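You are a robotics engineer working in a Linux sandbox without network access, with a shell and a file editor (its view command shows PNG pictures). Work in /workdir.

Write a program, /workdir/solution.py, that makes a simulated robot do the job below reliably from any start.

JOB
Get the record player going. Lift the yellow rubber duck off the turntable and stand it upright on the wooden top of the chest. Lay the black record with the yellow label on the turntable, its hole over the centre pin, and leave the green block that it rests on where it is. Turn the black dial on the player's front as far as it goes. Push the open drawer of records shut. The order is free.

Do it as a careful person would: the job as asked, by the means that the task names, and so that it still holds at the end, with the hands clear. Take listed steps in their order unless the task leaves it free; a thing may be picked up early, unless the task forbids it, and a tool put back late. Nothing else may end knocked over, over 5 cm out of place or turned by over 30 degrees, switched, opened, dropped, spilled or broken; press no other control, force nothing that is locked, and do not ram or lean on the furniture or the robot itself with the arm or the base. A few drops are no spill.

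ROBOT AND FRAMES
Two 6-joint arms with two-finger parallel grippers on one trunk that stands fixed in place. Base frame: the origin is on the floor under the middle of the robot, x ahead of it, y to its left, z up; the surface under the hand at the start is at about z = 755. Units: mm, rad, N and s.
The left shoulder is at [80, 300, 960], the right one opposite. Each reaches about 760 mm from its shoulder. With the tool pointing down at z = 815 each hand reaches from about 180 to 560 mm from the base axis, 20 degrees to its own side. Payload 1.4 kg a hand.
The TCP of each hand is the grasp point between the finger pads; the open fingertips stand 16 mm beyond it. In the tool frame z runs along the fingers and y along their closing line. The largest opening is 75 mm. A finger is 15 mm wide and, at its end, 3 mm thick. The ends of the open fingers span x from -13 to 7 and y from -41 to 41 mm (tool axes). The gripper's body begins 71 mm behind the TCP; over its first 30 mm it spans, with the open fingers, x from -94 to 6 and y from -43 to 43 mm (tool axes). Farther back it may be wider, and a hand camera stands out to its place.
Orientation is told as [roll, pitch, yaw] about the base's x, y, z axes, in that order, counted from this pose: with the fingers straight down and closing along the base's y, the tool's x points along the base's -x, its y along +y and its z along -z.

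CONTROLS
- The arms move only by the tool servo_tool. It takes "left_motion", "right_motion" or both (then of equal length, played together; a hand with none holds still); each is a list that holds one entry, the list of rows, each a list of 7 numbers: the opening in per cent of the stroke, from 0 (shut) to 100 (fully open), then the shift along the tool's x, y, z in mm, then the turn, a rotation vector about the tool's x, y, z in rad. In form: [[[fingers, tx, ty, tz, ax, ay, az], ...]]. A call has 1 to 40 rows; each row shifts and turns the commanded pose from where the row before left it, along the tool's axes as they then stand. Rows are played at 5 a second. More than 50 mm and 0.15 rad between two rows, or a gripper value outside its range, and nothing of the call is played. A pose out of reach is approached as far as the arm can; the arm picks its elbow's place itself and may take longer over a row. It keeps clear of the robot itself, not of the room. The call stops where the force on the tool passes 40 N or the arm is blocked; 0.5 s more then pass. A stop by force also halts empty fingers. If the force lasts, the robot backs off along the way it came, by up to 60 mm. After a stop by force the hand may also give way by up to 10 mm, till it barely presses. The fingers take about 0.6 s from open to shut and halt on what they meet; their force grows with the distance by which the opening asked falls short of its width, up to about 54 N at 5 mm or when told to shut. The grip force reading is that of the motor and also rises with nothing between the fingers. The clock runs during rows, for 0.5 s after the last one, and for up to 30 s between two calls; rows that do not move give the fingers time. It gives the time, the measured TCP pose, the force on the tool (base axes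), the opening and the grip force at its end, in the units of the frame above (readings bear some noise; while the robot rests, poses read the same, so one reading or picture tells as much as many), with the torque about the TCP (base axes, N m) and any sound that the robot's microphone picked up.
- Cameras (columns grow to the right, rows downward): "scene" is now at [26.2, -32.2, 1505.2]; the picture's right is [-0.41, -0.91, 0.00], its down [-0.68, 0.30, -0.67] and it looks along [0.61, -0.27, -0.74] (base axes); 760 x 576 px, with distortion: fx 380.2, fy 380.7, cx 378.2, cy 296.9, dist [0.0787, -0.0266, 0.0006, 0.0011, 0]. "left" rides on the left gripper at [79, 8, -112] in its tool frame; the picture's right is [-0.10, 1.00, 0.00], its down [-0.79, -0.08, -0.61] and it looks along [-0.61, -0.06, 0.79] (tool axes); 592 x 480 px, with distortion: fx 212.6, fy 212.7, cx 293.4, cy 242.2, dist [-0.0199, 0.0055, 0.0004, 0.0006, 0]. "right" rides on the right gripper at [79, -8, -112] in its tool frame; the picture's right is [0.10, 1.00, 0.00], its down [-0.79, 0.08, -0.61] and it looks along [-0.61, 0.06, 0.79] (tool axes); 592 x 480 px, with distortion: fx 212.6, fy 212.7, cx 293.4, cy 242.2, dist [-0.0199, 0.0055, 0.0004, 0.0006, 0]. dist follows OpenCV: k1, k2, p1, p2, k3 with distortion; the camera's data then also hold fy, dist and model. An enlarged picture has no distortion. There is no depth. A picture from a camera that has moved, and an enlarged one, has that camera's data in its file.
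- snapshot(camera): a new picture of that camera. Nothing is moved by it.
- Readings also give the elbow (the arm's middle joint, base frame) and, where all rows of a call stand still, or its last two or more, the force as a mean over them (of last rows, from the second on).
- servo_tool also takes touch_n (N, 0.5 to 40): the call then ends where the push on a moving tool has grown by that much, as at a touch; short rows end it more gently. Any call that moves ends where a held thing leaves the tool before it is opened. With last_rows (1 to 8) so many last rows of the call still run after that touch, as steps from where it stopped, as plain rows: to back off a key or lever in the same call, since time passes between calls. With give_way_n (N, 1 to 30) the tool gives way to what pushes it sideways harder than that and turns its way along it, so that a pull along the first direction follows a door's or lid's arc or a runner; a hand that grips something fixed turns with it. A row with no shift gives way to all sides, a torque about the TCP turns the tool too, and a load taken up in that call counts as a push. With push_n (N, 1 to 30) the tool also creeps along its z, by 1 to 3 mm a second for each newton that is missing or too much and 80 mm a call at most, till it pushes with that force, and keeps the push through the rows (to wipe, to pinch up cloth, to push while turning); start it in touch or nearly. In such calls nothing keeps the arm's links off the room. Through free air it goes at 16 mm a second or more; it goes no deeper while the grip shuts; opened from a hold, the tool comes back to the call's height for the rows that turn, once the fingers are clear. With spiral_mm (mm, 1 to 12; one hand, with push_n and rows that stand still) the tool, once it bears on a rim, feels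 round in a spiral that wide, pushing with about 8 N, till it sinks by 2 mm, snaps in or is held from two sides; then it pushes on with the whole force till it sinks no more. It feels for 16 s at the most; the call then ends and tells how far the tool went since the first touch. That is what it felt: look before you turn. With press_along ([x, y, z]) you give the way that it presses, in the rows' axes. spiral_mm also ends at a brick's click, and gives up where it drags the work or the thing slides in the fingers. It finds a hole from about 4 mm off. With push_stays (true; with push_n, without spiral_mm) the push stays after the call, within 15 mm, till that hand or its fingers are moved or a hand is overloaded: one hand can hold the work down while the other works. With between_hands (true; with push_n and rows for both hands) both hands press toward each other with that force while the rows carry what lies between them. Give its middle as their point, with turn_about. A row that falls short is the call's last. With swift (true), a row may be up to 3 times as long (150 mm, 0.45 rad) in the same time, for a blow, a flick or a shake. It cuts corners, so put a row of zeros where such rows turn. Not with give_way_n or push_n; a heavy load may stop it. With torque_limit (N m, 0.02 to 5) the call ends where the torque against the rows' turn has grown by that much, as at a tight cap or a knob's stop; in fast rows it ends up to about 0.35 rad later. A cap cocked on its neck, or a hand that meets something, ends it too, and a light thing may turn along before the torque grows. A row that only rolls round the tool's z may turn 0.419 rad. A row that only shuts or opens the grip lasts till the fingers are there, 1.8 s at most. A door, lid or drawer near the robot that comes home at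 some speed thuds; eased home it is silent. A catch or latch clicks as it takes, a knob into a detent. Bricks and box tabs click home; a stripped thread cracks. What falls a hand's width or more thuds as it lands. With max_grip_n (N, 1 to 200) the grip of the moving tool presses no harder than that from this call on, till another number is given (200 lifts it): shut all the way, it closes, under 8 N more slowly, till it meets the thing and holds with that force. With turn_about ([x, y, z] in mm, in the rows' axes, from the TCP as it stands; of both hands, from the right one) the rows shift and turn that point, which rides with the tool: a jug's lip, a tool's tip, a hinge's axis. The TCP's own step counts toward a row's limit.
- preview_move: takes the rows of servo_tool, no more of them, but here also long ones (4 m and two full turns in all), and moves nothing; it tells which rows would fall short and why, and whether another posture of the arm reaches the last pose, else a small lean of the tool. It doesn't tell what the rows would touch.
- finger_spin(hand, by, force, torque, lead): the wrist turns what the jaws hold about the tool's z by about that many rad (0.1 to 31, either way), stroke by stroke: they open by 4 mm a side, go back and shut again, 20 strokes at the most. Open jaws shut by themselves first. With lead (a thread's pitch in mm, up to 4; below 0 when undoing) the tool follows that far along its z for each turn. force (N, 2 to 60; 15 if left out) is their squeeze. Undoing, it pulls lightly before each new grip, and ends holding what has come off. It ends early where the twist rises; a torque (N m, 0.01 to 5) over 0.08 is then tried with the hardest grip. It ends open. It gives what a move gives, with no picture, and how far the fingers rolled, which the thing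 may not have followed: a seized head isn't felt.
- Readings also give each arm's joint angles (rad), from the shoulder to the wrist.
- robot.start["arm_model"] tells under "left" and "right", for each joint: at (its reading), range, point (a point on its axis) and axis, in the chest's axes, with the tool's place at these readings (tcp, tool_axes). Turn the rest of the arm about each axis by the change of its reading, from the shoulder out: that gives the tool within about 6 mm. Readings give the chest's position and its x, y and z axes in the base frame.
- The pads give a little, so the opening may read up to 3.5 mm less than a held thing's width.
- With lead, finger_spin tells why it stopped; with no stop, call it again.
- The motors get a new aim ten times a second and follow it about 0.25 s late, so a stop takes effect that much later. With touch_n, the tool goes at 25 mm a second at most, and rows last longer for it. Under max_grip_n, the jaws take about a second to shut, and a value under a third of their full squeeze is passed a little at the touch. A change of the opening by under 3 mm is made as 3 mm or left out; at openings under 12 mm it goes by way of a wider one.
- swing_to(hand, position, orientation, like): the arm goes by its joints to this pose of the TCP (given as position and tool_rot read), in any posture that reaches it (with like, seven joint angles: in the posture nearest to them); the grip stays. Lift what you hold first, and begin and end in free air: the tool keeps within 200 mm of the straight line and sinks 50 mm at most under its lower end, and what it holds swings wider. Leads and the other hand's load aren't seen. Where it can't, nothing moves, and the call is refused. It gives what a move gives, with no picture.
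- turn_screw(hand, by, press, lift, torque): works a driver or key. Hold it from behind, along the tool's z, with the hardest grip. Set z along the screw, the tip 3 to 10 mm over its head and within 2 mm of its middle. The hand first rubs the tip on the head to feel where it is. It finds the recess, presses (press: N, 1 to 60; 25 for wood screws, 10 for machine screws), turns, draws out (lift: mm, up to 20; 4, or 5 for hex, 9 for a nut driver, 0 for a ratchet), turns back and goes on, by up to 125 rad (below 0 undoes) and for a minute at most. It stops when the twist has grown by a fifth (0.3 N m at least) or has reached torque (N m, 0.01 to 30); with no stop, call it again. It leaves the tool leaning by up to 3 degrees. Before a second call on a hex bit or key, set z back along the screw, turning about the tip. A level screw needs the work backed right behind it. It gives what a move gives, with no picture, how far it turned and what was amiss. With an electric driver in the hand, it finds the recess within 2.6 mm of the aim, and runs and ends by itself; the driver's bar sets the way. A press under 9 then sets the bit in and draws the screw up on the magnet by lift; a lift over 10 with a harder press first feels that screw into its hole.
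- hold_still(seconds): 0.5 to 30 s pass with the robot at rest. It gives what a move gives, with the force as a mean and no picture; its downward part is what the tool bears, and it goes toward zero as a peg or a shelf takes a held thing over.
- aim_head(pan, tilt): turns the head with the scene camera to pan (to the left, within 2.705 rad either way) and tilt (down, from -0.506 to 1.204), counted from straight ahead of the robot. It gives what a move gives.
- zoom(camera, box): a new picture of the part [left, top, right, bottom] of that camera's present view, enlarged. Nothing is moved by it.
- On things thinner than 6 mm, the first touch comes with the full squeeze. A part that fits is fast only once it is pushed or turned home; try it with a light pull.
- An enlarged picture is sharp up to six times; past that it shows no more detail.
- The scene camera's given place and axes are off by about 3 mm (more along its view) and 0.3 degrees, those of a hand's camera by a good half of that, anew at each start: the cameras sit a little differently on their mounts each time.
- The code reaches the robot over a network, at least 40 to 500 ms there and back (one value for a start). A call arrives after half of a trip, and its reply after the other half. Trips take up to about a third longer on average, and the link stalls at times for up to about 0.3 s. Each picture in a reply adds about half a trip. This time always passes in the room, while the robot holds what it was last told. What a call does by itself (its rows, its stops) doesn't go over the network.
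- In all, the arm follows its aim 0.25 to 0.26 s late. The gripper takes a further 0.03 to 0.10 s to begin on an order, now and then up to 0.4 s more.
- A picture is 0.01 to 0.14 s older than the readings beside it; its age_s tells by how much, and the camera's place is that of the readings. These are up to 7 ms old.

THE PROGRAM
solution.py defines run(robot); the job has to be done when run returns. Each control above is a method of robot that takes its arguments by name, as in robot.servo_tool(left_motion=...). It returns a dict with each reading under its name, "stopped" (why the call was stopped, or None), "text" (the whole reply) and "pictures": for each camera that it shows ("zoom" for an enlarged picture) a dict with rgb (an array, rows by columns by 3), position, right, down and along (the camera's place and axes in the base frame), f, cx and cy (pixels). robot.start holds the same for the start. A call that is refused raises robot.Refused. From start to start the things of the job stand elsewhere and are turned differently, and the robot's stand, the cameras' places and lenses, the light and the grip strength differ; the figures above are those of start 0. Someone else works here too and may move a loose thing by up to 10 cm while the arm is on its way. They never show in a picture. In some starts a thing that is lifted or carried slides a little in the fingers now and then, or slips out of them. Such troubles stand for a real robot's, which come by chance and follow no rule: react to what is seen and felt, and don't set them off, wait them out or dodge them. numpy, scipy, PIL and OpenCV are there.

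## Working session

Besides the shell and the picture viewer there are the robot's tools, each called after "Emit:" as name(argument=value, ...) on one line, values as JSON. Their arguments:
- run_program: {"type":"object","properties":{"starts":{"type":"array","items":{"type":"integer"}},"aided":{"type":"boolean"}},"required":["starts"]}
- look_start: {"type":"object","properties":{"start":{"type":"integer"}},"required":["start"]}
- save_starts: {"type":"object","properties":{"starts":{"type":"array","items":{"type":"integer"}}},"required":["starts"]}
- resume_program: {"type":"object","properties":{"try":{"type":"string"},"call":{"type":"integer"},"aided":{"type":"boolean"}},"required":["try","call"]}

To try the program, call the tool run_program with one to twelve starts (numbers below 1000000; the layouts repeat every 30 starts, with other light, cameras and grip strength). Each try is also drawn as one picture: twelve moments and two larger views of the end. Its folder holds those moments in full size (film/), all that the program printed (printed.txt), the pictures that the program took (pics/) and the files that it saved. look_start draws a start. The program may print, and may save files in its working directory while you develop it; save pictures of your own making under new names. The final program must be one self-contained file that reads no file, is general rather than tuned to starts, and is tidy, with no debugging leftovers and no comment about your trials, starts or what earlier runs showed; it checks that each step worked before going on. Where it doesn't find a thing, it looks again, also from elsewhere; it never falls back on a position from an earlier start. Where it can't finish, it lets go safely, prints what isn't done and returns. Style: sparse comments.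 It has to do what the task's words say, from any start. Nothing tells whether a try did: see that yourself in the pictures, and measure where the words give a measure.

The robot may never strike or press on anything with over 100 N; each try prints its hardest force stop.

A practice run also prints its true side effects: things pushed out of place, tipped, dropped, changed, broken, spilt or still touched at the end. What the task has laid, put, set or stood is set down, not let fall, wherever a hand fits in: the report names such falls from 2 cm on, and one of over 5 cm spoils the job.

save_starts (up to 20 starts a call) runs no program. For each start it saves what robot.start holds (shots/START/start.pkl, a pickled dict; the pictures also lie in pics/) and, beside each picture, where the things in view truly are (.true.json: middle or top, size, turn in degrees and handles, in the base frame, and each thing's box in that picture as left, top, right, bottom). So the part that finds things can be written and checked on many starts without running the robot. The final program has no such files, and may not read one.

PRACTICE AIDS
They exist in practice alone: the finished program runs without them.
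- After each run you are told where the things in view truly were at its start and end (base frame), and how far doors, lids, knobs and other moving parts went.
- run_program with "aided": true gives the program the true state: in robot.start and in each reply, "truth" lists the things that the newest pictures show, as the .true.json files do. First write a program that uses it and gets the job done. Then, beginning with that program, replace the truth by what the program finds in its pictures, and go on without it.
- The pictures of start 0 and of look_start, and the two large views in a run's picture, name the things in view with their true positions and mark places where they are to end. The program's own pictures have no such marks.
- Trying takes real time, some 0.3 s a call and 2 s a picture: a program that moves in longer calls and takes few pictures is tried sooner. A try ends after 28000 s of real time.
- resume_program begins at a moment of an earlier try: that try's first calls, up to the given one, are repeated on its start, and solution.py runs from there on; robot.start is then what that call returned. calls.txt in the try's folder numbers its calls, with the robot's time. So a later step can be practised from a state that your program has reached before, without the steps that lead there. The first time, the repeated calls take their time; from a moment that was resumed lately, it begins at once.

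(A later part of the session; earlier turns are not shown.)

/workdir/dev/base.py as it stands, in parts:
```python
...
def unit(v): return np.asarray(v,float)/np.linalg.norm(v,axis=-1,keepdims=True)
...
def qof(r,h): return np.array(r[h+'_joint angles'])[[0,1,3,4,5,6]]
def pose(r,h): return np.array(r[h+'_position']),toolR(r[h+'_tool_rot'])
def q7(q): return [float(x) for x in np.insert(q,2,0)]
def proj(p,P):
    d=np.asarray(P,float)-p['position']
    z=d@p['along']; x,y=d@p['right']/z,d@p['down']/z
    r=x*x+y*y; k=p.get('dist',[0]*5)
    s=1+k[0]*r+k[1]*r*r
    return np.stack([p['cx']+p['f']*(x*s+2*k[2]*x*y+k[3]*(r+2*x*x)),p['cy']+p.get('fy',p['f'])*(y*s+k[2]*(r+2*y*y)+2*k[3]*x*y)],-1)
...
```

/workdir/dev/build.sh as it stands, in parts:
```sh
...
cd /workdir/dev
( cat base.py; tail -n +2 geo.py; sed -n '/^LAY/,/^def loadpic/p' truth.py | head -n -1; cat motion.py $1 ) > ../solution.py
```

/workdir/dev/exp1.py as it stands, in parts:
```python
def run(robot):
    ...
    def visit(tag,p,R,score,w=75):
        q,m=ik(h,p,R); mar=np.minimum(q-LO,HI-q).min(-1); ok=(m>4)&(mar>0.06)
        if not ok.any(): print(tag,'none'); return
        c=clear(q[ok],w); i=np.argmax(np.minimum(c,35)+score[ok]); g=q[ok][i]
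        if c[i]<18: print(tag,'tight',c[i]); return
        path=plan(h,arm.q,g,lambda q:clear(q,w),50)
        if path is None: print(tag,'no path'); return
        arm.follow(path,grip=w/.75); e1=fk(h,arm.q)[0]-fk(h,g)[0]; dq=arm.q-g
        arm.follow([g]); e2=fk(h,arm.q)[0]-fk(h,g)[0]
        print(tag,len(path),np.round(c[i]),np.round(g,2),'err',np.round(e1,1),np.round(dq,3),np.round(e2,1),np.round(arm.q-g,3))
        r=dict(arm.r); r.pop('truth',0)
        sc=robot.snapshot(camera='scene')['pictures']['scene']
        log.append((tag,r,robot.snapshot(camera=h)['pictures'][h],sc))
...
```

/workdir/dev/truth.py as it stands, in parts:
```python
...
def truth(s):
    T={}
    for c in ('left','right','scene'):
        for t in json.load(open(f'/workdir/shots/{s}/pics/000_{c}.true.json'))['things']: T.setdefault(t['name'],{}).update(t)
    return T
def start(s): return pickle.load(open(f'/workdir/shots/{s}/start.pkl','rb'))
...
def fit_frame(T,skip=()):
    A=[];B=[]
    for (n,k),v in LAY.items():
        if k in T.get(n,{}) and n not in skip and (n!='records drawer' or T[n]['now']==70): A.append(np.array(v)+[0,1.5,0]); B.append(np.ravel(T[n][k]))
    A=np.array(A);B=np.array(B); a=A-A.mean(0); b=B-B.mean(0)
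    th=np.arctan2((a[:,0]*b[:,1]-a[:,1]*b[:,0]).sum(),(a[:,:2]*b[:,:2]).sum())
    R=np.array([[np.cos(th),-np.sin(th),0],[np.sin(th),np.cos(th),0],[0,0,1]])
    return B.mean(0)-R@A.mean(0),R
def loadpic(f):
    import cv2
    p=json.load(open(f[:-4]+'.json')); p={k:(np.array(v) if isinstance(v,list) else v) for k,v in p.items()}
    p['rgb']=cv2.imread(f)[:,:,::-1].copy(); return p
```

View /workdir/dev/t.jpg

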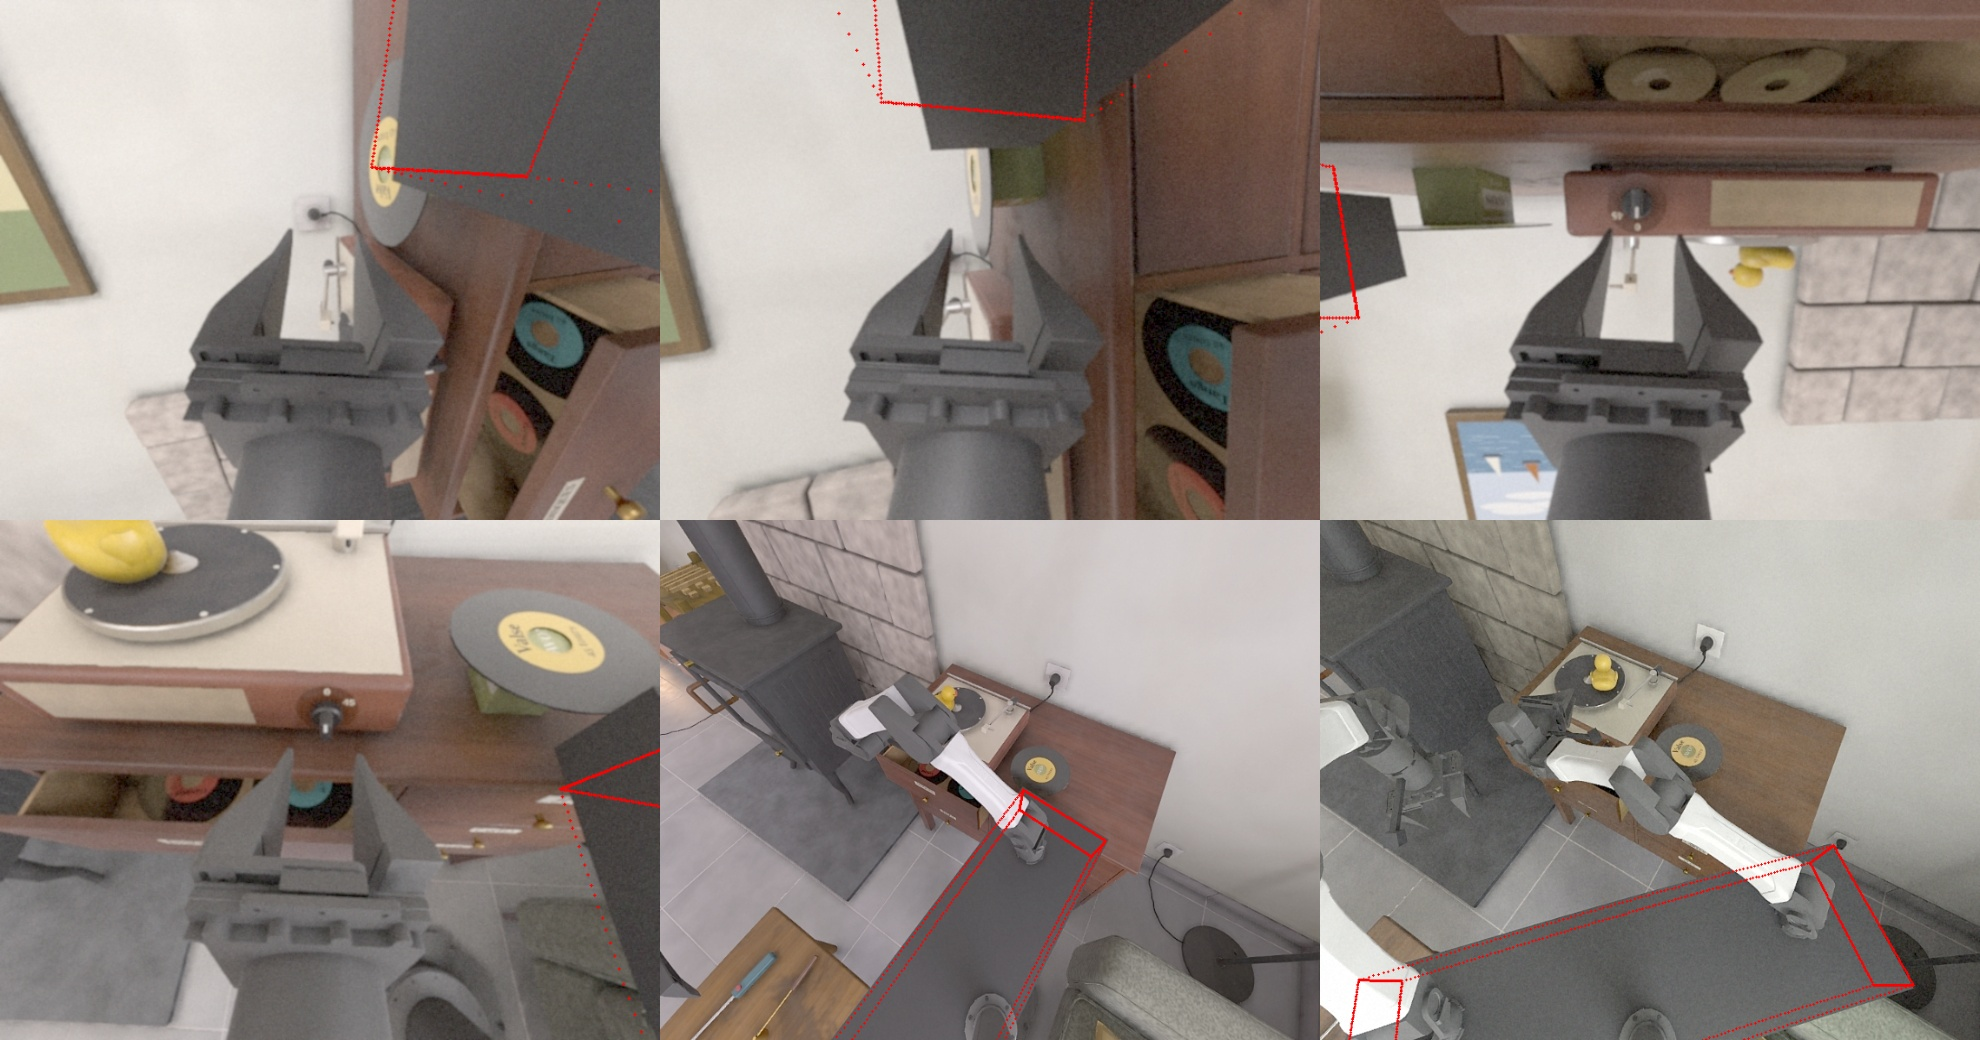

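```bash
cd /workdir/dev; cat > vis.py <<'E'
from base import *
from scipy.ndimage import gaussian_filter1d
UP=np.array([0,0,1.])
def sample(img,uv):
    uv=np.asarray(uv,np.float32); flat=uv.reshape(-1,2); n=len(flat); pad=(-n)%512
    flat=np.concatenate([flat,np.zeros((pad,2),np.float32)]).reshape(-1,512,2)
    out=cv2.remap(img,flat,None,cv2.INTER_LINEAR,borderMode=cv2.BORDER_CONSTANT,borderValue=0)
    return out.reshape(-1,*img.shape[2:])[:n].reshape(*uv.shape[:-1],*img.shape[2:])
def outline(corners,face,step):
    # rows: point, tangent, direction to the bright side, surface normal
    C=np.array(corners,float); rows=[]
    for a,b in zip(C,np.roll(C,-1,0)):
        t=unit(b-a); n=np.cross(face,t); n=n*np.sign(n@(C.mean(0)-a)); k=max(3,int(np.linalg.norm(b-a)/step))
        rows+=[[a+(b-a)*(i+.5)/k,t,n,face] for i in range(k)]
    return np.array(rows)
def ring(r,z,sign,n):
    a=(np.arange(n)+.5)*2*np.pi/n; e=np.stack([np.cos(a),np.sin(a),0*a],1)
    return np.stack([r*e+z*UP,np.cross(UP,e),sign*e,np.tile(UP,(n,1))],1)
DIM=dict(u0=-119.,u1=199.,v0=-126.,v1=124.,zd=72.,mat=95.,g0=-111.,g1=81.,gz0=16.,gz1=57.,gv=-135.5)
def player_edges(d=DIM):
    deck=outline([(d['u0'],d['v0'],d['zd']),(d['u1'],d['v0'],d['zd']),(d['u1'],d['v1'],d['zd']),(d['u0'],d['v1'],d['zd'])],UP,7.01)
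    k=lambda L,n:L/(n+.5)
    gr=outline([(d['g0'],d['gv'],d['gz0']),(d['g1'],d['gv'],d['gz0']),(d['g1'],d['gv'],d['gz1']),(d['g0'],d['gv'],d['gz1'])],np.array([0,-1.,0]),6.01)
    return np.concatenate([deck,ring(d['mat'],84,1,100),gr])
def moved(x,o,R,pivot):
    # rigid change x = (rotation vector about pivot, shift) of the pose (o, R)
    M=Rot.from_rotvec(x[...,:3]).as_matrix()
    return pivot+np.einsum('...ij,j->...i',M,o-pivot)+x[...,3:6],M@R
def edge_view(pic,E,o,R):
    X=o+E[:,0]@R.T; uv=proj(pic,X)
    t=unit(proj(pic,X+E[:,1]@R.T*0.5)-uv); n=np.stack([-t[:,1],t[:,0]],1)
    n*=np.sign(((proj(pic,X+E[:,2]@R.T*0.5)-uv)*n).sum(1))[:,None]
    d=unit(X-pic['position']); h,w=pic['rgb'].shape[:2]
    ok=(d@pic['along']>0.4)&(-(d*(E[:,3]@R.T)).sum(1)>0.02)&(uv>3).all(1)&(uv<[w-4,h-4]).all(1)
    return uv,t,n,ok
def edge_find(img,uv,t,n,reach,blur=1.0):
    s=np.arange(-np.ceil(reach)-3,np.ceil(reach)+3.01,0.5)
    prof=np.mean([sample(img,uv[:,None]+n[:,None]*s[:,None]+t[:,None]*k) for k in (-1.5,0,1.5)],0)
    g=gaussian_filter1d(prof,blur*2,order=1,axis=1)*2
    rel=g/(gaussian_filter1d(prof,blur*3,axis=1)+12)
    peak=(g>=np.roll(g,1,1))&(g>np.roll(g,-1,1))&(np.abs(s)<=reach)
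    score=np.where(peak,np.minimum(rel,0.15+0.2*rel)*np.exp(-0.5*(s/reach)**2),0)
    i=np.clip(score.argmax(1),1,len(s)-2); k=np.arange(len(uv))
    a,b,c=g[k,i-1],g[k,i],g[k,i+1]
    off=s[i]+0.25*(a-c)/np.minimum(a-2*b+c,-1e-6)*(score[k,i]>0)
    return off,np.where(score[k,i]>0,rel[k,i],0)
def edge_fit(pic,img,free,E,o,R,pivot,sigma,x=None,reaches=(8,5,3,2,2)):
    x=np.zeros(6) if x is None else x.copy(); step=np.array([1e-4]*3+[.02]*3)
    for reach in reaches:
        uv,t,n,ok=edge_view(pic,E,*moved(x,o,R,pivot))
        ok&=sample(free,uv)>0.99
        if ok.sum()<8: return x,0.,0,np.diag(sigma**2),None
        uv,t,n,P=uv[ok],t[ok],n[ok],E[ok,0]
        off,rel=edge_find(img,uv,t,n,reach,max(0.8,reach/6))
        def along(x):
            a,B=moved(x,o,R,pivot); return (proj(pic,a+P@B.T)*n).sum(1)
        y0=along(x); J=np.stack([(along(x+d)-y0)/d.sum() for d in np.diag(step)],1)
        dx=np.zeros(6); w0=np.clip((rel-0.02)/0.04,0,1)
        for k in range(6):
            r=off-J@dx; w=w0/(1+(r/max(0.5,reach*0.6**(k+1)))**2)**2/4
            H=J.T@(J*w[:,None])+np.diag(sigma**-2.)
            dx=np.linalg.solve(H,J.T@(w*off)-x/sigma**2)
        x=x+dx
    good=w0*np.exp(-0.5*(off-J@dx)**2)
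    return x,good.sum(),ok.sum(),np.linalg.inv(H),(np.flatnonzero(ok),uv+n*off[:,None],n,good)
def edge_search(pic,img,free,E,o,R,pivot,sigma,tries=3000,keep=6,blur=3.5):
    L=cv2.GaussianBlur(np.log(img+15),(0,0),blur); G=np.dstack([cv2.Sobel(L,cv2.CV_32F,1,0),cv2.Sobel(L,cv2.CV_32F,0,1)])*blur/8
    G*=(free/(np.linalg.norm(G,axis=2)+0.1))[...,None]
    uv,t,n,ok=edge_view(pic,E,o,R); ok&=sample(free,uv)>0.5
    if ok.sum()<8: return edge_fit(pic,img,free,E,o,R,pivot,sigma)
    P,n=E[ok,0][::2],n[ok][::2]; rng=np.random.default_rng(0)
    def rate(X):
        a,B=moved(X,o,R,pivot); g=(sample(G,proj(pic,a[:,None]+np.einsum('nij,kj->nki',B,P)))*n).sum(-1)
        return np.maximum(g,-0.1).mean(1)-0.004*((X/sigma)**2).sum(1)
    X=rng.normal(size=(tries,6))*sigma; X[0]=0; S=rate(X)
    X=X[np.argsort(-S)[:24]]
    for scale in (.3,.2,.12):
        Y=X[:,None]+rng.normal(size=(len(X),40,6))*sigma*scale; Y[:,0]=X
        S=rate(Y.reshape(-1,6)).reshape(len(X),-1); X=Y[np.arange(len(X)),S.argmax(1)]
    fits=[edge_fit(pic,img,free,E,o,R,pivot,sigma,x) for x in X[np.argsort(-S.max(1))[:keep]]]
    return max(fits,key=lambda f:f[1]-0.5*((f[0]/sigma)**2).sum())
def green(pic): return pic['rgb'][...,1].astype(np.float32)
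def yellowness(pic):
    c=cv2.GaussianBlur(pic['rgb'].astype(np.float32),(0,0),0.8)
    return (np.minimum(c[...,0],c[...,1]*1.1)-c[...,2])/(c.max(2)+20)
def yaw_matrix(a): return Rot.from_rotvec([0,0,a]).as_matrix()
def hand_free(pic,hand,p,R,width):
    m=np.ones(pic['rgb'].shape[:2],np.float32); w=width/2
    parts=[[(x,y,z) for x in (-96,8) for y in (-43,43) for z in (-69,-95)],[(x,y,z) for x in (-76,-12) for y in (-31,31) for z in (-90,-150)]]
    for s in (1,-1):
        parts.append([(x,s*y,z) for z,x0,t in ((13,-8,4),(-28,-45,10)) for x in (x0,9) for y in (w-1,w+t)])
        parts.append([(x,s*y,z) for z,x0,t in ((-28,-45,10),(-58,-90,27),(-72,-96,28)) for x in (x0,9) for y in (w-1,w+t)])
        parts.append([(x,s*y,z) for z in (-66,-78) for x in (-96,9) for y in (0,w+28)])
    for P in parts: cv2.fillConvexPoly(m,cv2.convexHull(np.round(np.clip(proj(pic,p+np.array(P)@R.T),-9000,9000)).astype(np.int32)),0)
    k=int(pic['f']/40)*2+1
    return cv2.erode(m,np.ones((k,k)))
def find_player(pic,top=757.,cell=8.):
    xs,ys=np.arange(-400,1250,cell),np.arange(-1200,1200,cell)
    X=np.stack([*np.meshgrid(xs,ys),np.full((len(ys),len(xs)),top+76)],-1)
    front=unit(X-pic['position'])@pic['along']>0.55
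    c=sample(cv2.GaussianBlur(pic['rgb'].astype(np.float32),(0,0),1),proj(pic,X))*front[...,None]
    lum=np.log(c[...,1]+15); red=np.log(c[...,0]+15)-lum
    g=np.arange(-34,35)*cell; gx,gy=np.meshgrid(g,g); out=[]
    for a in np.radians(np.arange(0,360,5)):
        u,v=gx*np.cos(a)+gy*np.sin(a),-gx*np.sin(a)+gy*np.cos(a); r=np.hypot(u,v)
        d=np.maximum(np.abs(u-40)-159,np.abs(v+1)-125)
        deck,mat,wood=(d<-4)&(r>106),(r<90)&(r>45),(d>4)&(d<30)&(v<110)
        mean=lambda im,m:cv2.filter2D(im,-1,(m/m.sum()).astype(np.float32))
        ld=mean(lum,deck); sd=np.sqrt(np.maximum(mean(lum*lum,deck)-ld*ld,0))
        S=np.minimum(ld-mean(lum,mat),ld-mean(lum,wood))+2*np.minimum(mean(red,wood)-mean(red,deck),0.3)-0.7*sd
        i,j=np.unravel_index(S.argmax(),S.shape); out.append((S[i,j],np.array([xs[j],ys[i],top]),a))
    return sorted(out,key=lambda t:-t[0])
def show(pic,E,o,R,fit=None,free=None):
    im=np.clip((pic['rgb'][:,:,::-1]/255.)**0.7*255,0,255).astype(np.uint8).copy()
    if free is not None: im[...,0]=np.where(free<.5,np.minimum(im[...,0].astype(int)+60,255),im[...,0])
    uv,t,n,ok=edge_view(pic,E,o,R); g=np.zeros(len(E))
    if fit is not None and fit[4] is not None: g[fit[4][0]]=fit[4][3]
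    for u,k in zip(uv[ok],g[ok]): cv2.circle(im,tuple(np.round(u*8).astype(int)),10,(0,255,0) if k>.4 else (0,0,255),-1,cv2.LINE_AA,3)
    return im
def tile(ims,cols,w,out='/workdir/dev/t.jpg'):
    h=int(w*.8); ims=[cv2.resize(i,(w,h),interpolation=cv2.INTER_AREA) for i in ims]
    while len(ims)%cols: ims.append(ims[0]*0)
    cv2.imwrite(out,np.vstack([np.hstack(ims[i:i+cols]) for i in range(0,len(ims),cols)]))
E
cat > t1.py <<'E'
from truth import *; from vis import *; import time
np.set_printoptions(precision=1,suppress=True,linewidth=200)
E=player_edges()
for s in ss:
    pic=start(s)['pictures']['scene']; o,Rp=fit_frame(truth(s)); t0=time.time()
    c=find_player(pic); sc,o1,a=c[0]; R1=yaw_matrix(a); t1=time.time()
    sig=np.array([.003,.003,.08,12,12,10])
    f=edge_search(pic,green(pic),np.ones(pic['rgb'].shape[:2],np.float32),E,o1,R1,o1,sig,600,3,2)
    o2,R2=moved(f[0],o1,R1,o1)
    other=[x[0] for x in c if np.linalg.norm(x[1]-o1)>60 or abs(np.angle(np.exp(1j*(x[2]-a))))>0.6]
    print(s,round(sc,2),round(other[0],2),o1-o,'fine',o2-o,np.degrees(Rot.from_matrix(R2@Rp.T).as_rotvec()),round(f[1]),f[2],round(t1-t0,1),round(time.time()-t1,1))
E
python3 t1.py
```

```text
0 1.02 0.56 [-1.6 13.1  2.2] fine [-4.8  8.7 10.7] [ 0.  -0.  -0.3] 239 334 1.3 0.1
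1 1.03 0.58 [-9.7 -0.   5. ] fine [-6.5  1.   6.2] [-0.  -0.  -0.5] 265 334 1.2 0.1
2 1.14 0.63 [-2.2 -5.8 -2.2] fine [-3.5 -2.7  7.2] [-0.  -0.  -0.7] 269 334 1.2 0.1
3 0.86 0.81 [ 14.3 -26.8  -2.1] fine [ 16.4 -23.3  -0.1] [  0.    0.  -90.2] 113 260 1.1 0.1
4 0.36 0.34 [ 2.2 -3.5  7. ] fine [ 2.8 -4.7  7.8] [-0.  -0.  -0.7] 205 334 1.3 0.1
5 1.1 0.63 [-5.9 -0.6  6. ] fine [-2.1 -3.5  6.4] [ 0.  -0.  -0.4] 259 334 1.3 0.1
6 1.13 0.49 [ 2.6 -2.1  4. ] fine [ 2.9 -3.4  4.9] [ 0.  -0.  -0.6] 280 334 1.3 0.1
7 1.06 0.82 [-2.6 -0.2 -6. ] fine [-5.3  3.5 -1.2] [ 0.  -0.  -0.6] 278 334 1.3 0.1
8 0.92 0.68 [-7.2  7.1  7. ] fine [-2.   6.4  7.3] [-0.  -0.  -0.2] 279 334 1.3 0.1
9 1.03 0.85 [-2.7  7.8 -0.8] fine [-3.3  2.9  8.1] [ 0.  -0.  -0.9] 258 334 1.2 0.1
10 0.92 0.74 [ 4.   0.2 -6.1] fine [-1.   0.7  0.1] [ 0.  -0.  -0.3] 277 334 1.2 0.1
11 1.1 0.45 [-10.2   2.1  -0.8] fine [-5.9  1.  -1. ] [-0.  -0.  -0.2] 273 334 1.2 0.1
12 1.07 0.82 [14.   1.5 -7.8] fine [ 7.8 -3.  -0. ] [-0.  -0.  -0.5] 234 334 1.2 0.1
13 0.91 0.6 [-7.   1.7  1. ] fine [-2.7 -2.   1.4] [ 0.  -0.  -0.4] 273 334 1.2 0.1
14 1.09 0.89 [10.3  2.  -2.1] fine [4.8 1.5 5.6] [ 0.  -0.  -0.6] 263 334 1.3 0.1
15 0.88 0.69 [-17.    1.3   2.2] fine [-13.8   1.    7.7] [-0.  -0.  -0.7] 263 334 1.4 0.2
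16 0.98 0.52 [-7.1 -0.6  0.1] fine [-3.2 -3.  -3.8] [-0.  -0.  -0.6] 269 334 1.4 0.1
17 0.84 0.67 [-3.  -9.9  0. ] fine [-3.7 -5.9  3.5] [ 0.  -0.  -0.6] 288 334 1.2 0.1
18 0.84 0.61 [-9.7  3.8  7. ] fine [-3.4  0.9  3.2] [-0.  -0.  -0.6] 266 334 1.2 0.1
20 0.94 0.79 [11.7 -0.8 -8.8] fine [ 9.7  0.1 -3.8] [-0.  -0.  -0.8] 241 334 1.2 0.1
21 1.0 0.66 [16.3  0.9 -9. ] fine [ 9.2  1.6 -7. ] [-0.  -0.  -0.2] 244 334 1.3 0.1
22 1.01 0.89 [ 2.8 -4.  -2.1] fine [-1.   0.1  4.6] [ 0.  -0.  -0.6] 284 334 1.2 0.1
23 0.97 0.77 [-12.2   0.2   5.8] fine [-5.5  3.2  4.2] [ 0.  -0.  -0.4] 276 334 1.2 0.1
24 0.62 0.54 [  6.4 -18.1   1.1] fine [  6.5 -23.    2.2] [  0.    0.  -90.3] 115 260 1.2 0.1
25 0.91 0.9 [ 36.3 -17.9 -10. ] fine [ 43.  -20.7 -10.2] [  0.    0.  -89.9] 135 260 1.2 0.1
26 1.02 0.62 [-1.9 -0.8  3.1] fine [-1.4  1.7  2.1] [-0.  -0.  -0.4] 264 334 1.2 0.1
27 0.79 0.75 [ 7.4 -7.  -3.2] fine [ 6.9 -7.7 -2.6] [ 0.  -0.  -0.9] 238 334 1.2 0.1
28 1.0 0.68 [-5.8  0.3  4.9] fine [-0.9  1.4  7.9] [ 0.  -0.  -0.6] 271 334 1.3 0.1
29 0.89 0.66 [-12.2  -2.6   6.8] fine [-5.9 -6.2  5.5] [-0. -0. -1.] 248 334 1.3 0.1
```

```bash
cd /workdir/dev; python3 - <<'E'
import re
s=open('truth.py').read()
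s=re.sub(r"LAY=\{.*\n","LAY={('music chest top','top'):(230,58,0),('record player','centre'):(40,0,42.4),('valse record','centre'):(340,-60,61),('tone arm pivot','centre'):(155,85,99),('record player dial','centre'):(145,-145.7,40),('records drawer','handles'):(14,-250.6,-124.2),('turntable','top'):(0,0,84)}\n",s)
s=s.replace("np.array(v)+[0,1.5,0]","np.array(v)")
open('truth.py','w').write(s)
E
cat > t2.py <<'E'
from truth import *; from vis import *; import time
np.set_printoptions(precision=1,suppress=True,linewidth=200)
E=player_edges(); ims=[]
for run in sys.argv[1:] if (sys:=__import__('sys')) else 0:
    o,Rp,T,log=pickle.load(open(f'../runs/{run}/log.pkl','rb')); o,Rp=fit_frame(T)
    for tag,r,pic,sc in log:
        p,R=pose(r,'right'); piv=p-R[:,2]*200; t0=time.time()
        free=hand_free(pic,'right',p,R,r['right_width'])*(cv2.dilate(yellowness(pic),np.ones((5,5)))<0.45)
        sig=np.array([.04,.04,.04,7,7,7])
        f=edge_search(pic,green(pic),free,E,o,Rp,piv,sig)
        o2,R2=moved(f[0],o,Rp,piv); M=Rp@R2.T; pt=o+M@(p-o2); Rt=M@R
        print(tag,'tcp err',pt-p,'rot(tool)',np.degrees(Rot.from_matrix(R.T@Rt).as_rotvec()),round(f[1]),f[2],'sd',np.degrees(np.sqrt(np.diag(f[3])[:3])),np.sqrt(np.diag(f[3])[3:]),round(time.time()-t0,1))
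        ims.append(show(pic,E,o2,R2,f,free))
tile(ims,4,495)
E
python3 t2.py 006_start1 006_start2
```

```text
duck far tcp err [-7.4  3.2  5.4] rot(tool) [-1.2 -0.5 -0.4] 132 183 sd [0.3 0.4 0.4] [2.4 3.3 2.4] 0.2
duck tcp err [-8.2 -4.2  5.6] rot(tool) [-0.7 -0.6 -0.4] 100 170 sd [0.2 0.2 0.4] [1.8 2.1 1.2] 0.1
put tcp err [-2.9  1.8  0.5] rot(tool) [-0.3 -1.1 -0.3] 129 195 sd [0.4 0.3 0.3] [1.5 2.1 1.8] 0.1
rec high tcp err [-3.8 -5.2 -3.3] rot(tool) [-0.   1.4  0.5] 70 87 sd [0.7 0.5 0.7] [6.7 6.6 5.4] 0.1
rec tcp err [-0.  -0.7  2.6] rot(tool) [ 0.3  0.2 -1.8] 60 98 sd [0.6 0.4 1.7] [7.  6.7 2.7] 0.1
dial tcp err [-6.5  2.9 -6.8] rot(tool) [0.  1.7 0.7] 73 74 sd [0.8 0.8 0.7] [2.8 4.6 5. ] 0.1
dial tcp err [-4.  -0.9 -1.1] rot(tool) [-0.2 -1.7  0.6] 102 133 sd [0.5 0.8 0.4] [3.4 3.2 2.7] 0.1
duck far tcp err [-0.2 -0.6  4.9] rot(tool) [ 0.3 -0.8  2.7] 86 121 sd [0.5 0.5 0.6] [4.1 5.5 3. ] 0.1
duck tcp err [-1.7  0.9  4.1] rot(tool) [-0.2 -1.1  2.6] 83 137 sd [0.2 0.3 0.5] [1.7 2.4 1.9] 0.1
put tcp err [0.2 5.4 1.8] rot(tool) [-0.2  0.6  3.2] 115 223 sd [0.2 0.4 0.4] [2.8 0.8 1.6] 0.2
rec high tcp err [3.9 0.5 3. ] rot(tool) [ 0.3 -1.   2.4] 35 62 sd [0.9 1.3 0.8] [6.6 6.5 6.6] 0.1
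rec tcp err [-2.  -0.6  4.9] rot(tool) [1.2 0.2 1.2] 26 49 sd [0.8 2.1 1.1] [6.4 7.  6.1] 0.1
dial tcp err [5.5 2.6 1.4] rot(tool) [-1.3  0.   4.3] 72 74 sd [1.2 0.3 0.8] [2.9 4.6 5.2] 0.1
dial tcp err [-1.4  3.1  2.2] rot(tool) [1.2 0.2 3.4] 141 278 sd [0.2 0.3 0.3] [2.4 1.2 1.6] 0.2
```

View /workdir/dev/t.jpg

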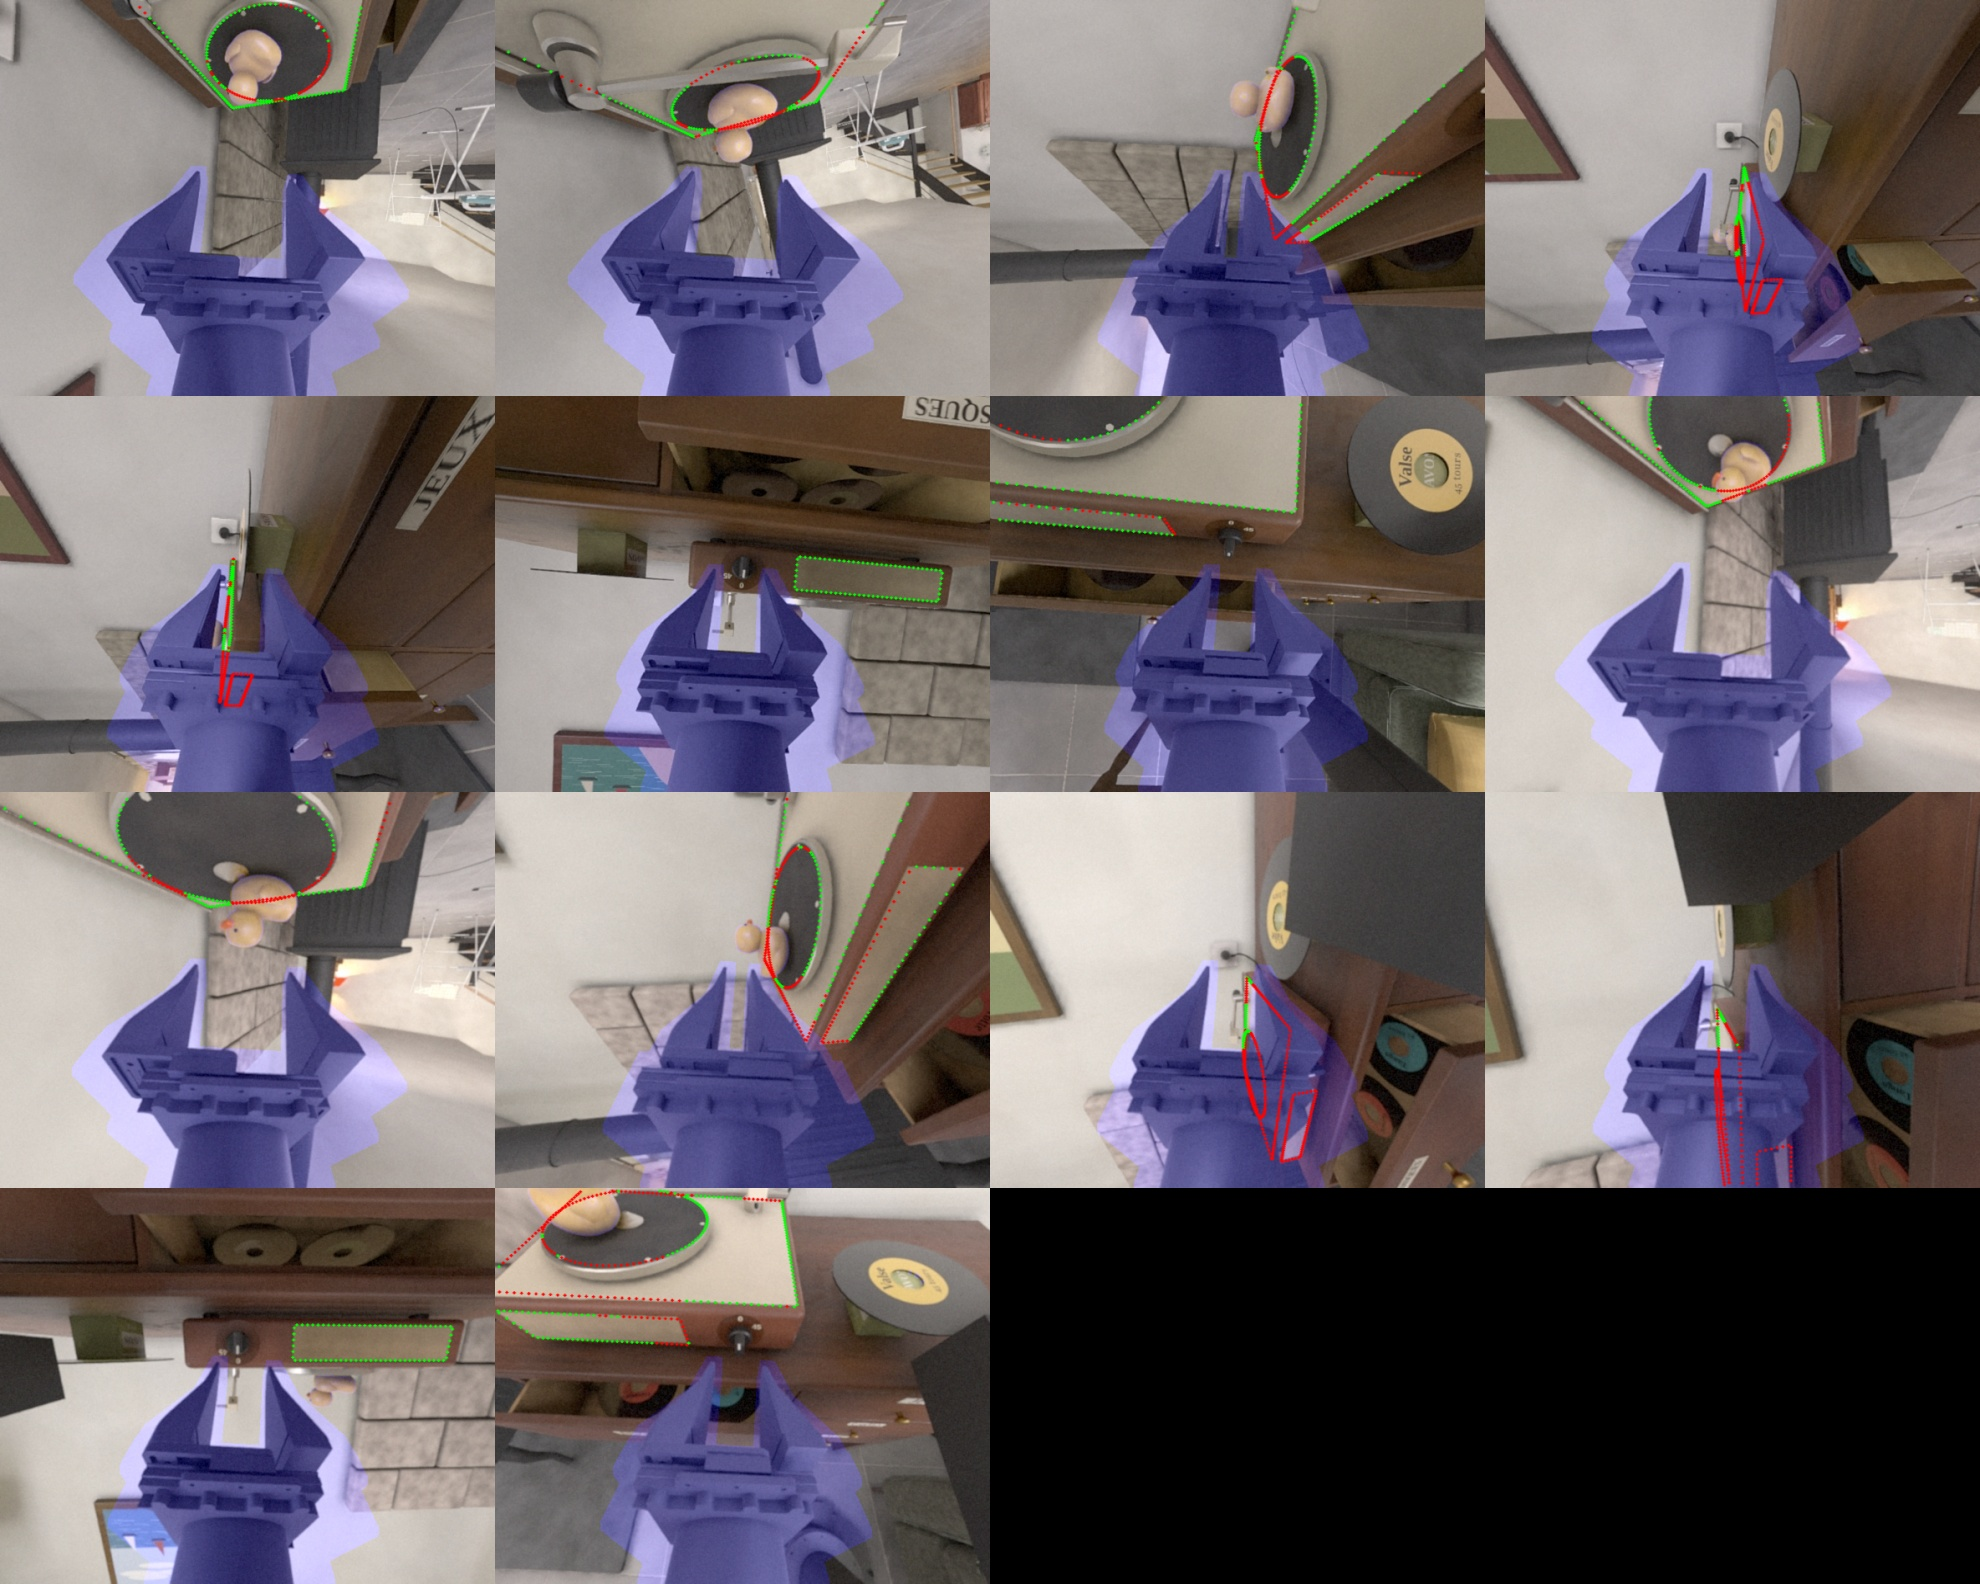

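```bash
cd /workdir/dev; cat > ba.py <<'E'
from truth import *; from vis import *
from scipy.optimize import least_squares
import glob,sys
np.set_printoptions(precision=2,suppress=True,linewidth=200)
D=dict(DIM,lab=43.5,zm=84.)
def model(d):
    def ol(c,face,ks):
        C=np.array(c,float); rows=[]
        for a,b,k in zip(C,np.roll(C,-1,0),ks):
            t=unit(b-a); n=np.cross(face,t); n=n*np.sign(n@(C.mean(0)-a))
            rows+=[[a+(b-a)*(i+.5)/k,t,n,face] for i in range(k)]
        return np.array(rows)
    deck=ol([(d['u0'],d['v0'],d['zd']),(d['u1'],d['v0'],d['zd']),(d['u1'],d['v1'],d['zd']),(d['u0'],d['v1'],d['zd'])],UP,(45,35,45,35))
    gr=ol([(d['g0'],d['gv'],d['gz0']),(d['g1'],d['gv'],d['gz0']),(d['g1'],d['gv'],d['gz1']),(d['g0'],d['gv'],d['gz1'])],np.array([0,-1.,0]),(30,8,30,8))
    lab=ring(d['lab'],62,-1,60); lab[:,0]+=[340,-60,0]
    rim=ring(87.5,62,1,60); rim[:,0]+=[340,-60,0]
    return np.concatenate([deck,ring(d['mat'],d['zm'],1,100),gr,lab])
V=[]
for run in ('006_start1','006_start2'):
    o,Rp,T,log=pickle.load(open(f'../runs/{run}/log.pkl','rb')); o,Rp=fit_frame(T)
    for tag,r,pic,sc in log:
        if 'rec' in tag: continue
        p,R=pose(r,'right'); free=hand_free(pic,'right',p,R,r['right_width'])
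        V.append([pic,free,o,Rp,p-R[:,2]*200,np.array([.04,.04,.04,6,6,6]),None])
for s,f in ((10,'003_start10/pics/001'),(10,'003_start10/pics/004'),(10,'003_start10/pics/005'),(5,'004_start5/pics/001'),(5,'004_start5/pics/002')):
    pic=loadpic(f'../runs/{f}_zoom.png'); o,Rp=fit_frame(truth(s)); V.append([pic,np.ones((575,760),np.float32),o,Rp,pic['position'],np.array([.005]*3+[3]*3),None])
for s in ss:
    pic=start(s)['pictures']['scene']; o,Rp=fit_frame(truth(s)); V.append([pic,np.ones((576,760),np.float32),o,Rp,pic['position'],np.array([.005]*3+[3]*3),None])
keys=[k for k in D if k not in ('zm',)]
for it,reach in enumerate((5,4,3,2,2,1.5)):
    E=model(D); obs=[]
    for v in V:
        pic,free,o,Rp,piv,sig,x=v
        if x is None: x=edge_search(pic,green(pic),free,E,o,Rp,piv,sig,1000,3)[0]
        f=edge_fit(pic,green(pic),free,E,o,Rp,piv,sig,x,(reach,)); v[6]=f[0]
        i,uv,n,g=f[4]; off,rel=edge_find(green(pic),uv,np.stack([n[:,1],-n[:,0]],1),n,1,0.8); k=rel>0.05
        obs.append((i[k],uv[k],n[k]))
    for gn in range(4):
        A=np.zeros((len(keys),)*2); b=np.zeros(len(keys)); keep=[]
        E=model(D); Es=[model({**D,k:D[k]+.05})[:,0] for k in keys]
        for v,(i,uv,n) in zip(V,obs):
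            pic,free,o,Rp,piv,sig,x=v
            def res(x,P):
                a,B=moved(x,o,Rp,piv); return ((proj(pic,a+P[i]@B.T)-uv)*n).sum(1)
            r=res(x,E[:,0]); J=np.stack([(res(x+d,E[:,0])-r)/d.sum() for d in np.diag([1e-4]*3+[.02]*3)],1); K=np.stack([(res(x,P)-r)/.05 for P in Es],1)
            w=1/(1+(r/max(.6,reach/2))**2)**2*(1 if pic['f']<300 or pic['f']>500 else .3)
            H=J.T@(J*w[:,None])+np.diag(sig**-2.); g=J.T@(w*r)+x/sig**2; C=J.T@(K*w[:,None]); Hi=np.linalg.inv(H)
            A+=K.T@(K*w[:,None])-C.T@Hi@C; b+=K.T@(w*r)-C.T@Hi@g; keep.append((Hi,g,C))
        j=keys.index('gv'); A[j,j]+=10; b[j]+=10*(D['gv']+135.4)
        dd=-np.linalg.solve(A+1e-3*np.eye(len(keys)),b)
        for k,e in zip(keys,dd): D[k]+=e
        for v,(Hi,g,C) in zip(V,keep): v[6]=v[6]-Hi@(g+C@dd)
    print({k:round(float(x),1) for k,x in D.items()})
print(np.sqrt(np.diag(np.linalg.inv(A))))
E=model(D); ims=[]
for v in V[:15]:
    pic,free,o,Rp,piv,sig,x=v; f=edge_fit(pic,green(pic),free,E,o,Rp,piv,sig,x,(2,)); ims.append(show(pic,E,*moved(f[0],o,Rp,piv),f)); print(round(f[1]),f[2],np.degrees(f[0][:3]),f[0][3:])
tile([ims[i] for i in (2,4,7,9,10,13)],3,620)
E
python3 ba.py
```

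```text
{'u0': -120.5, 'u1': 200.2, 'v0': -125.1, 'v1': 125.4, 'zd': 70.4, 'mat': 96.2, 'g0': -110.2, 'g1': 80.4, 'gz0': 19.5, 'gz1': 60.4, 'gv': -135.6, 'lab': 43.8, 'zm': 84.0}
{'u0': -120.5, 'u1': 200.2, 'v0': -125.1, 'v1': 125.3, 'zd': 70.3, 'mat': 96.2, 'g0': -110.3, 'g1': 80.3, 'gz0': 19.5, 'gz1': 60.4, 'gv': -135.5, 'lab': 43.8, 'zm': 84.0}
{'u0': -120.5, 'u1': 200.1, 'v0': -125.1, 'v1': 125.2, 'zd': 70.4, 'mat': 96.1, 'g0': -110.3, 'g1': 80.3, 'gz0': 19.6, 'gz1': 60.4, 'gv': -135.6, 'lab': 43.8, 'zm': 84.0}
{'u0': -120.4, 'u1': 200.1, 'v0': -125.1, 'v1': 125.1, 'zd': 70.4, 'mat': 96.1, 'g0': -110.2, 'g1': 80.3, 'gz0': 19.6, 'gz1': 60.4, 'gv': -135.6, 'lab': 43.9, 'zm': 84.0}
{'u0': -120.4, 'u1': 200.1, 'v0': -125.1, 'v1': 125.1, 'zd': 70.4, 'mat': 96.1, 'g0': -110.2, 'g1': 80.3, 'gz0': 19.6, 'gz1': 60.4, 'gv': -135.6, 'lab': 43.9, 'zm': 84.0}
{'u0': -120.3, 'u1': 200.1, 'v0': -125.1, 'v1': 125.1, 'zd': 70.4, 'mat': 96.0, 'g0': -110.2, 'g1': 80.3, 'gz0': 19.6, 'gz1': 60.4, 'gv': -135.6, 'lab': 43.9, 'zm': 84.0}
[0.11 0.1  0.11 0.17 0.12 0.06 0.22 0.16 0.28 0.25 0.16 0.08]
153 194 [-0.62  0.5  -1.06] [ 7.52  1.44 -2.08]
120 203 [-0.49  0.62 -0.56] [ 6.58  6.02 -1.97]
155 224 [ 0.07  0.14 -1.12] [3.49 2.74 2.85]
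75 76 [-1.34 -0.55  0.46] [ 2.65 -1.21  0.29]
189 192 [-1.12 -0.1   0.45] [3.29 5.1  2.4 ]
117 163 [-1.08  1.67  2.36] [ 2.73 -1.67 -1.86]
110 172 [-1.65  1.92  1.83] [ 3.33 -3.87 -0.1 ]
184 265 [0.13 4.4  0.09] [ 3.15 -1.76  4.14]
73 76 [0.19 4.48 0.66] [-1.97 -1.43 -1.69]
298 389 [-0.45  4.82  0.41] [ 9.4  -2.   -1.68]
340 351 [-0.02  0.02  0.06] [-1.04 -0.52 -2.89]
160 171 [-0.07  0.04  0.09] [-0.14 -0.25 -3.04]
328 344 [-0.02  0.02  0.06] [-0.96 -0.46 -2.77]
170 204 [-0.31 -0.   -0.07] [ 1.23 -0.71  0.37]
337 379 [-0.32 -0.06 -0.13] [ 1.55 -0.23 -0.56]
```

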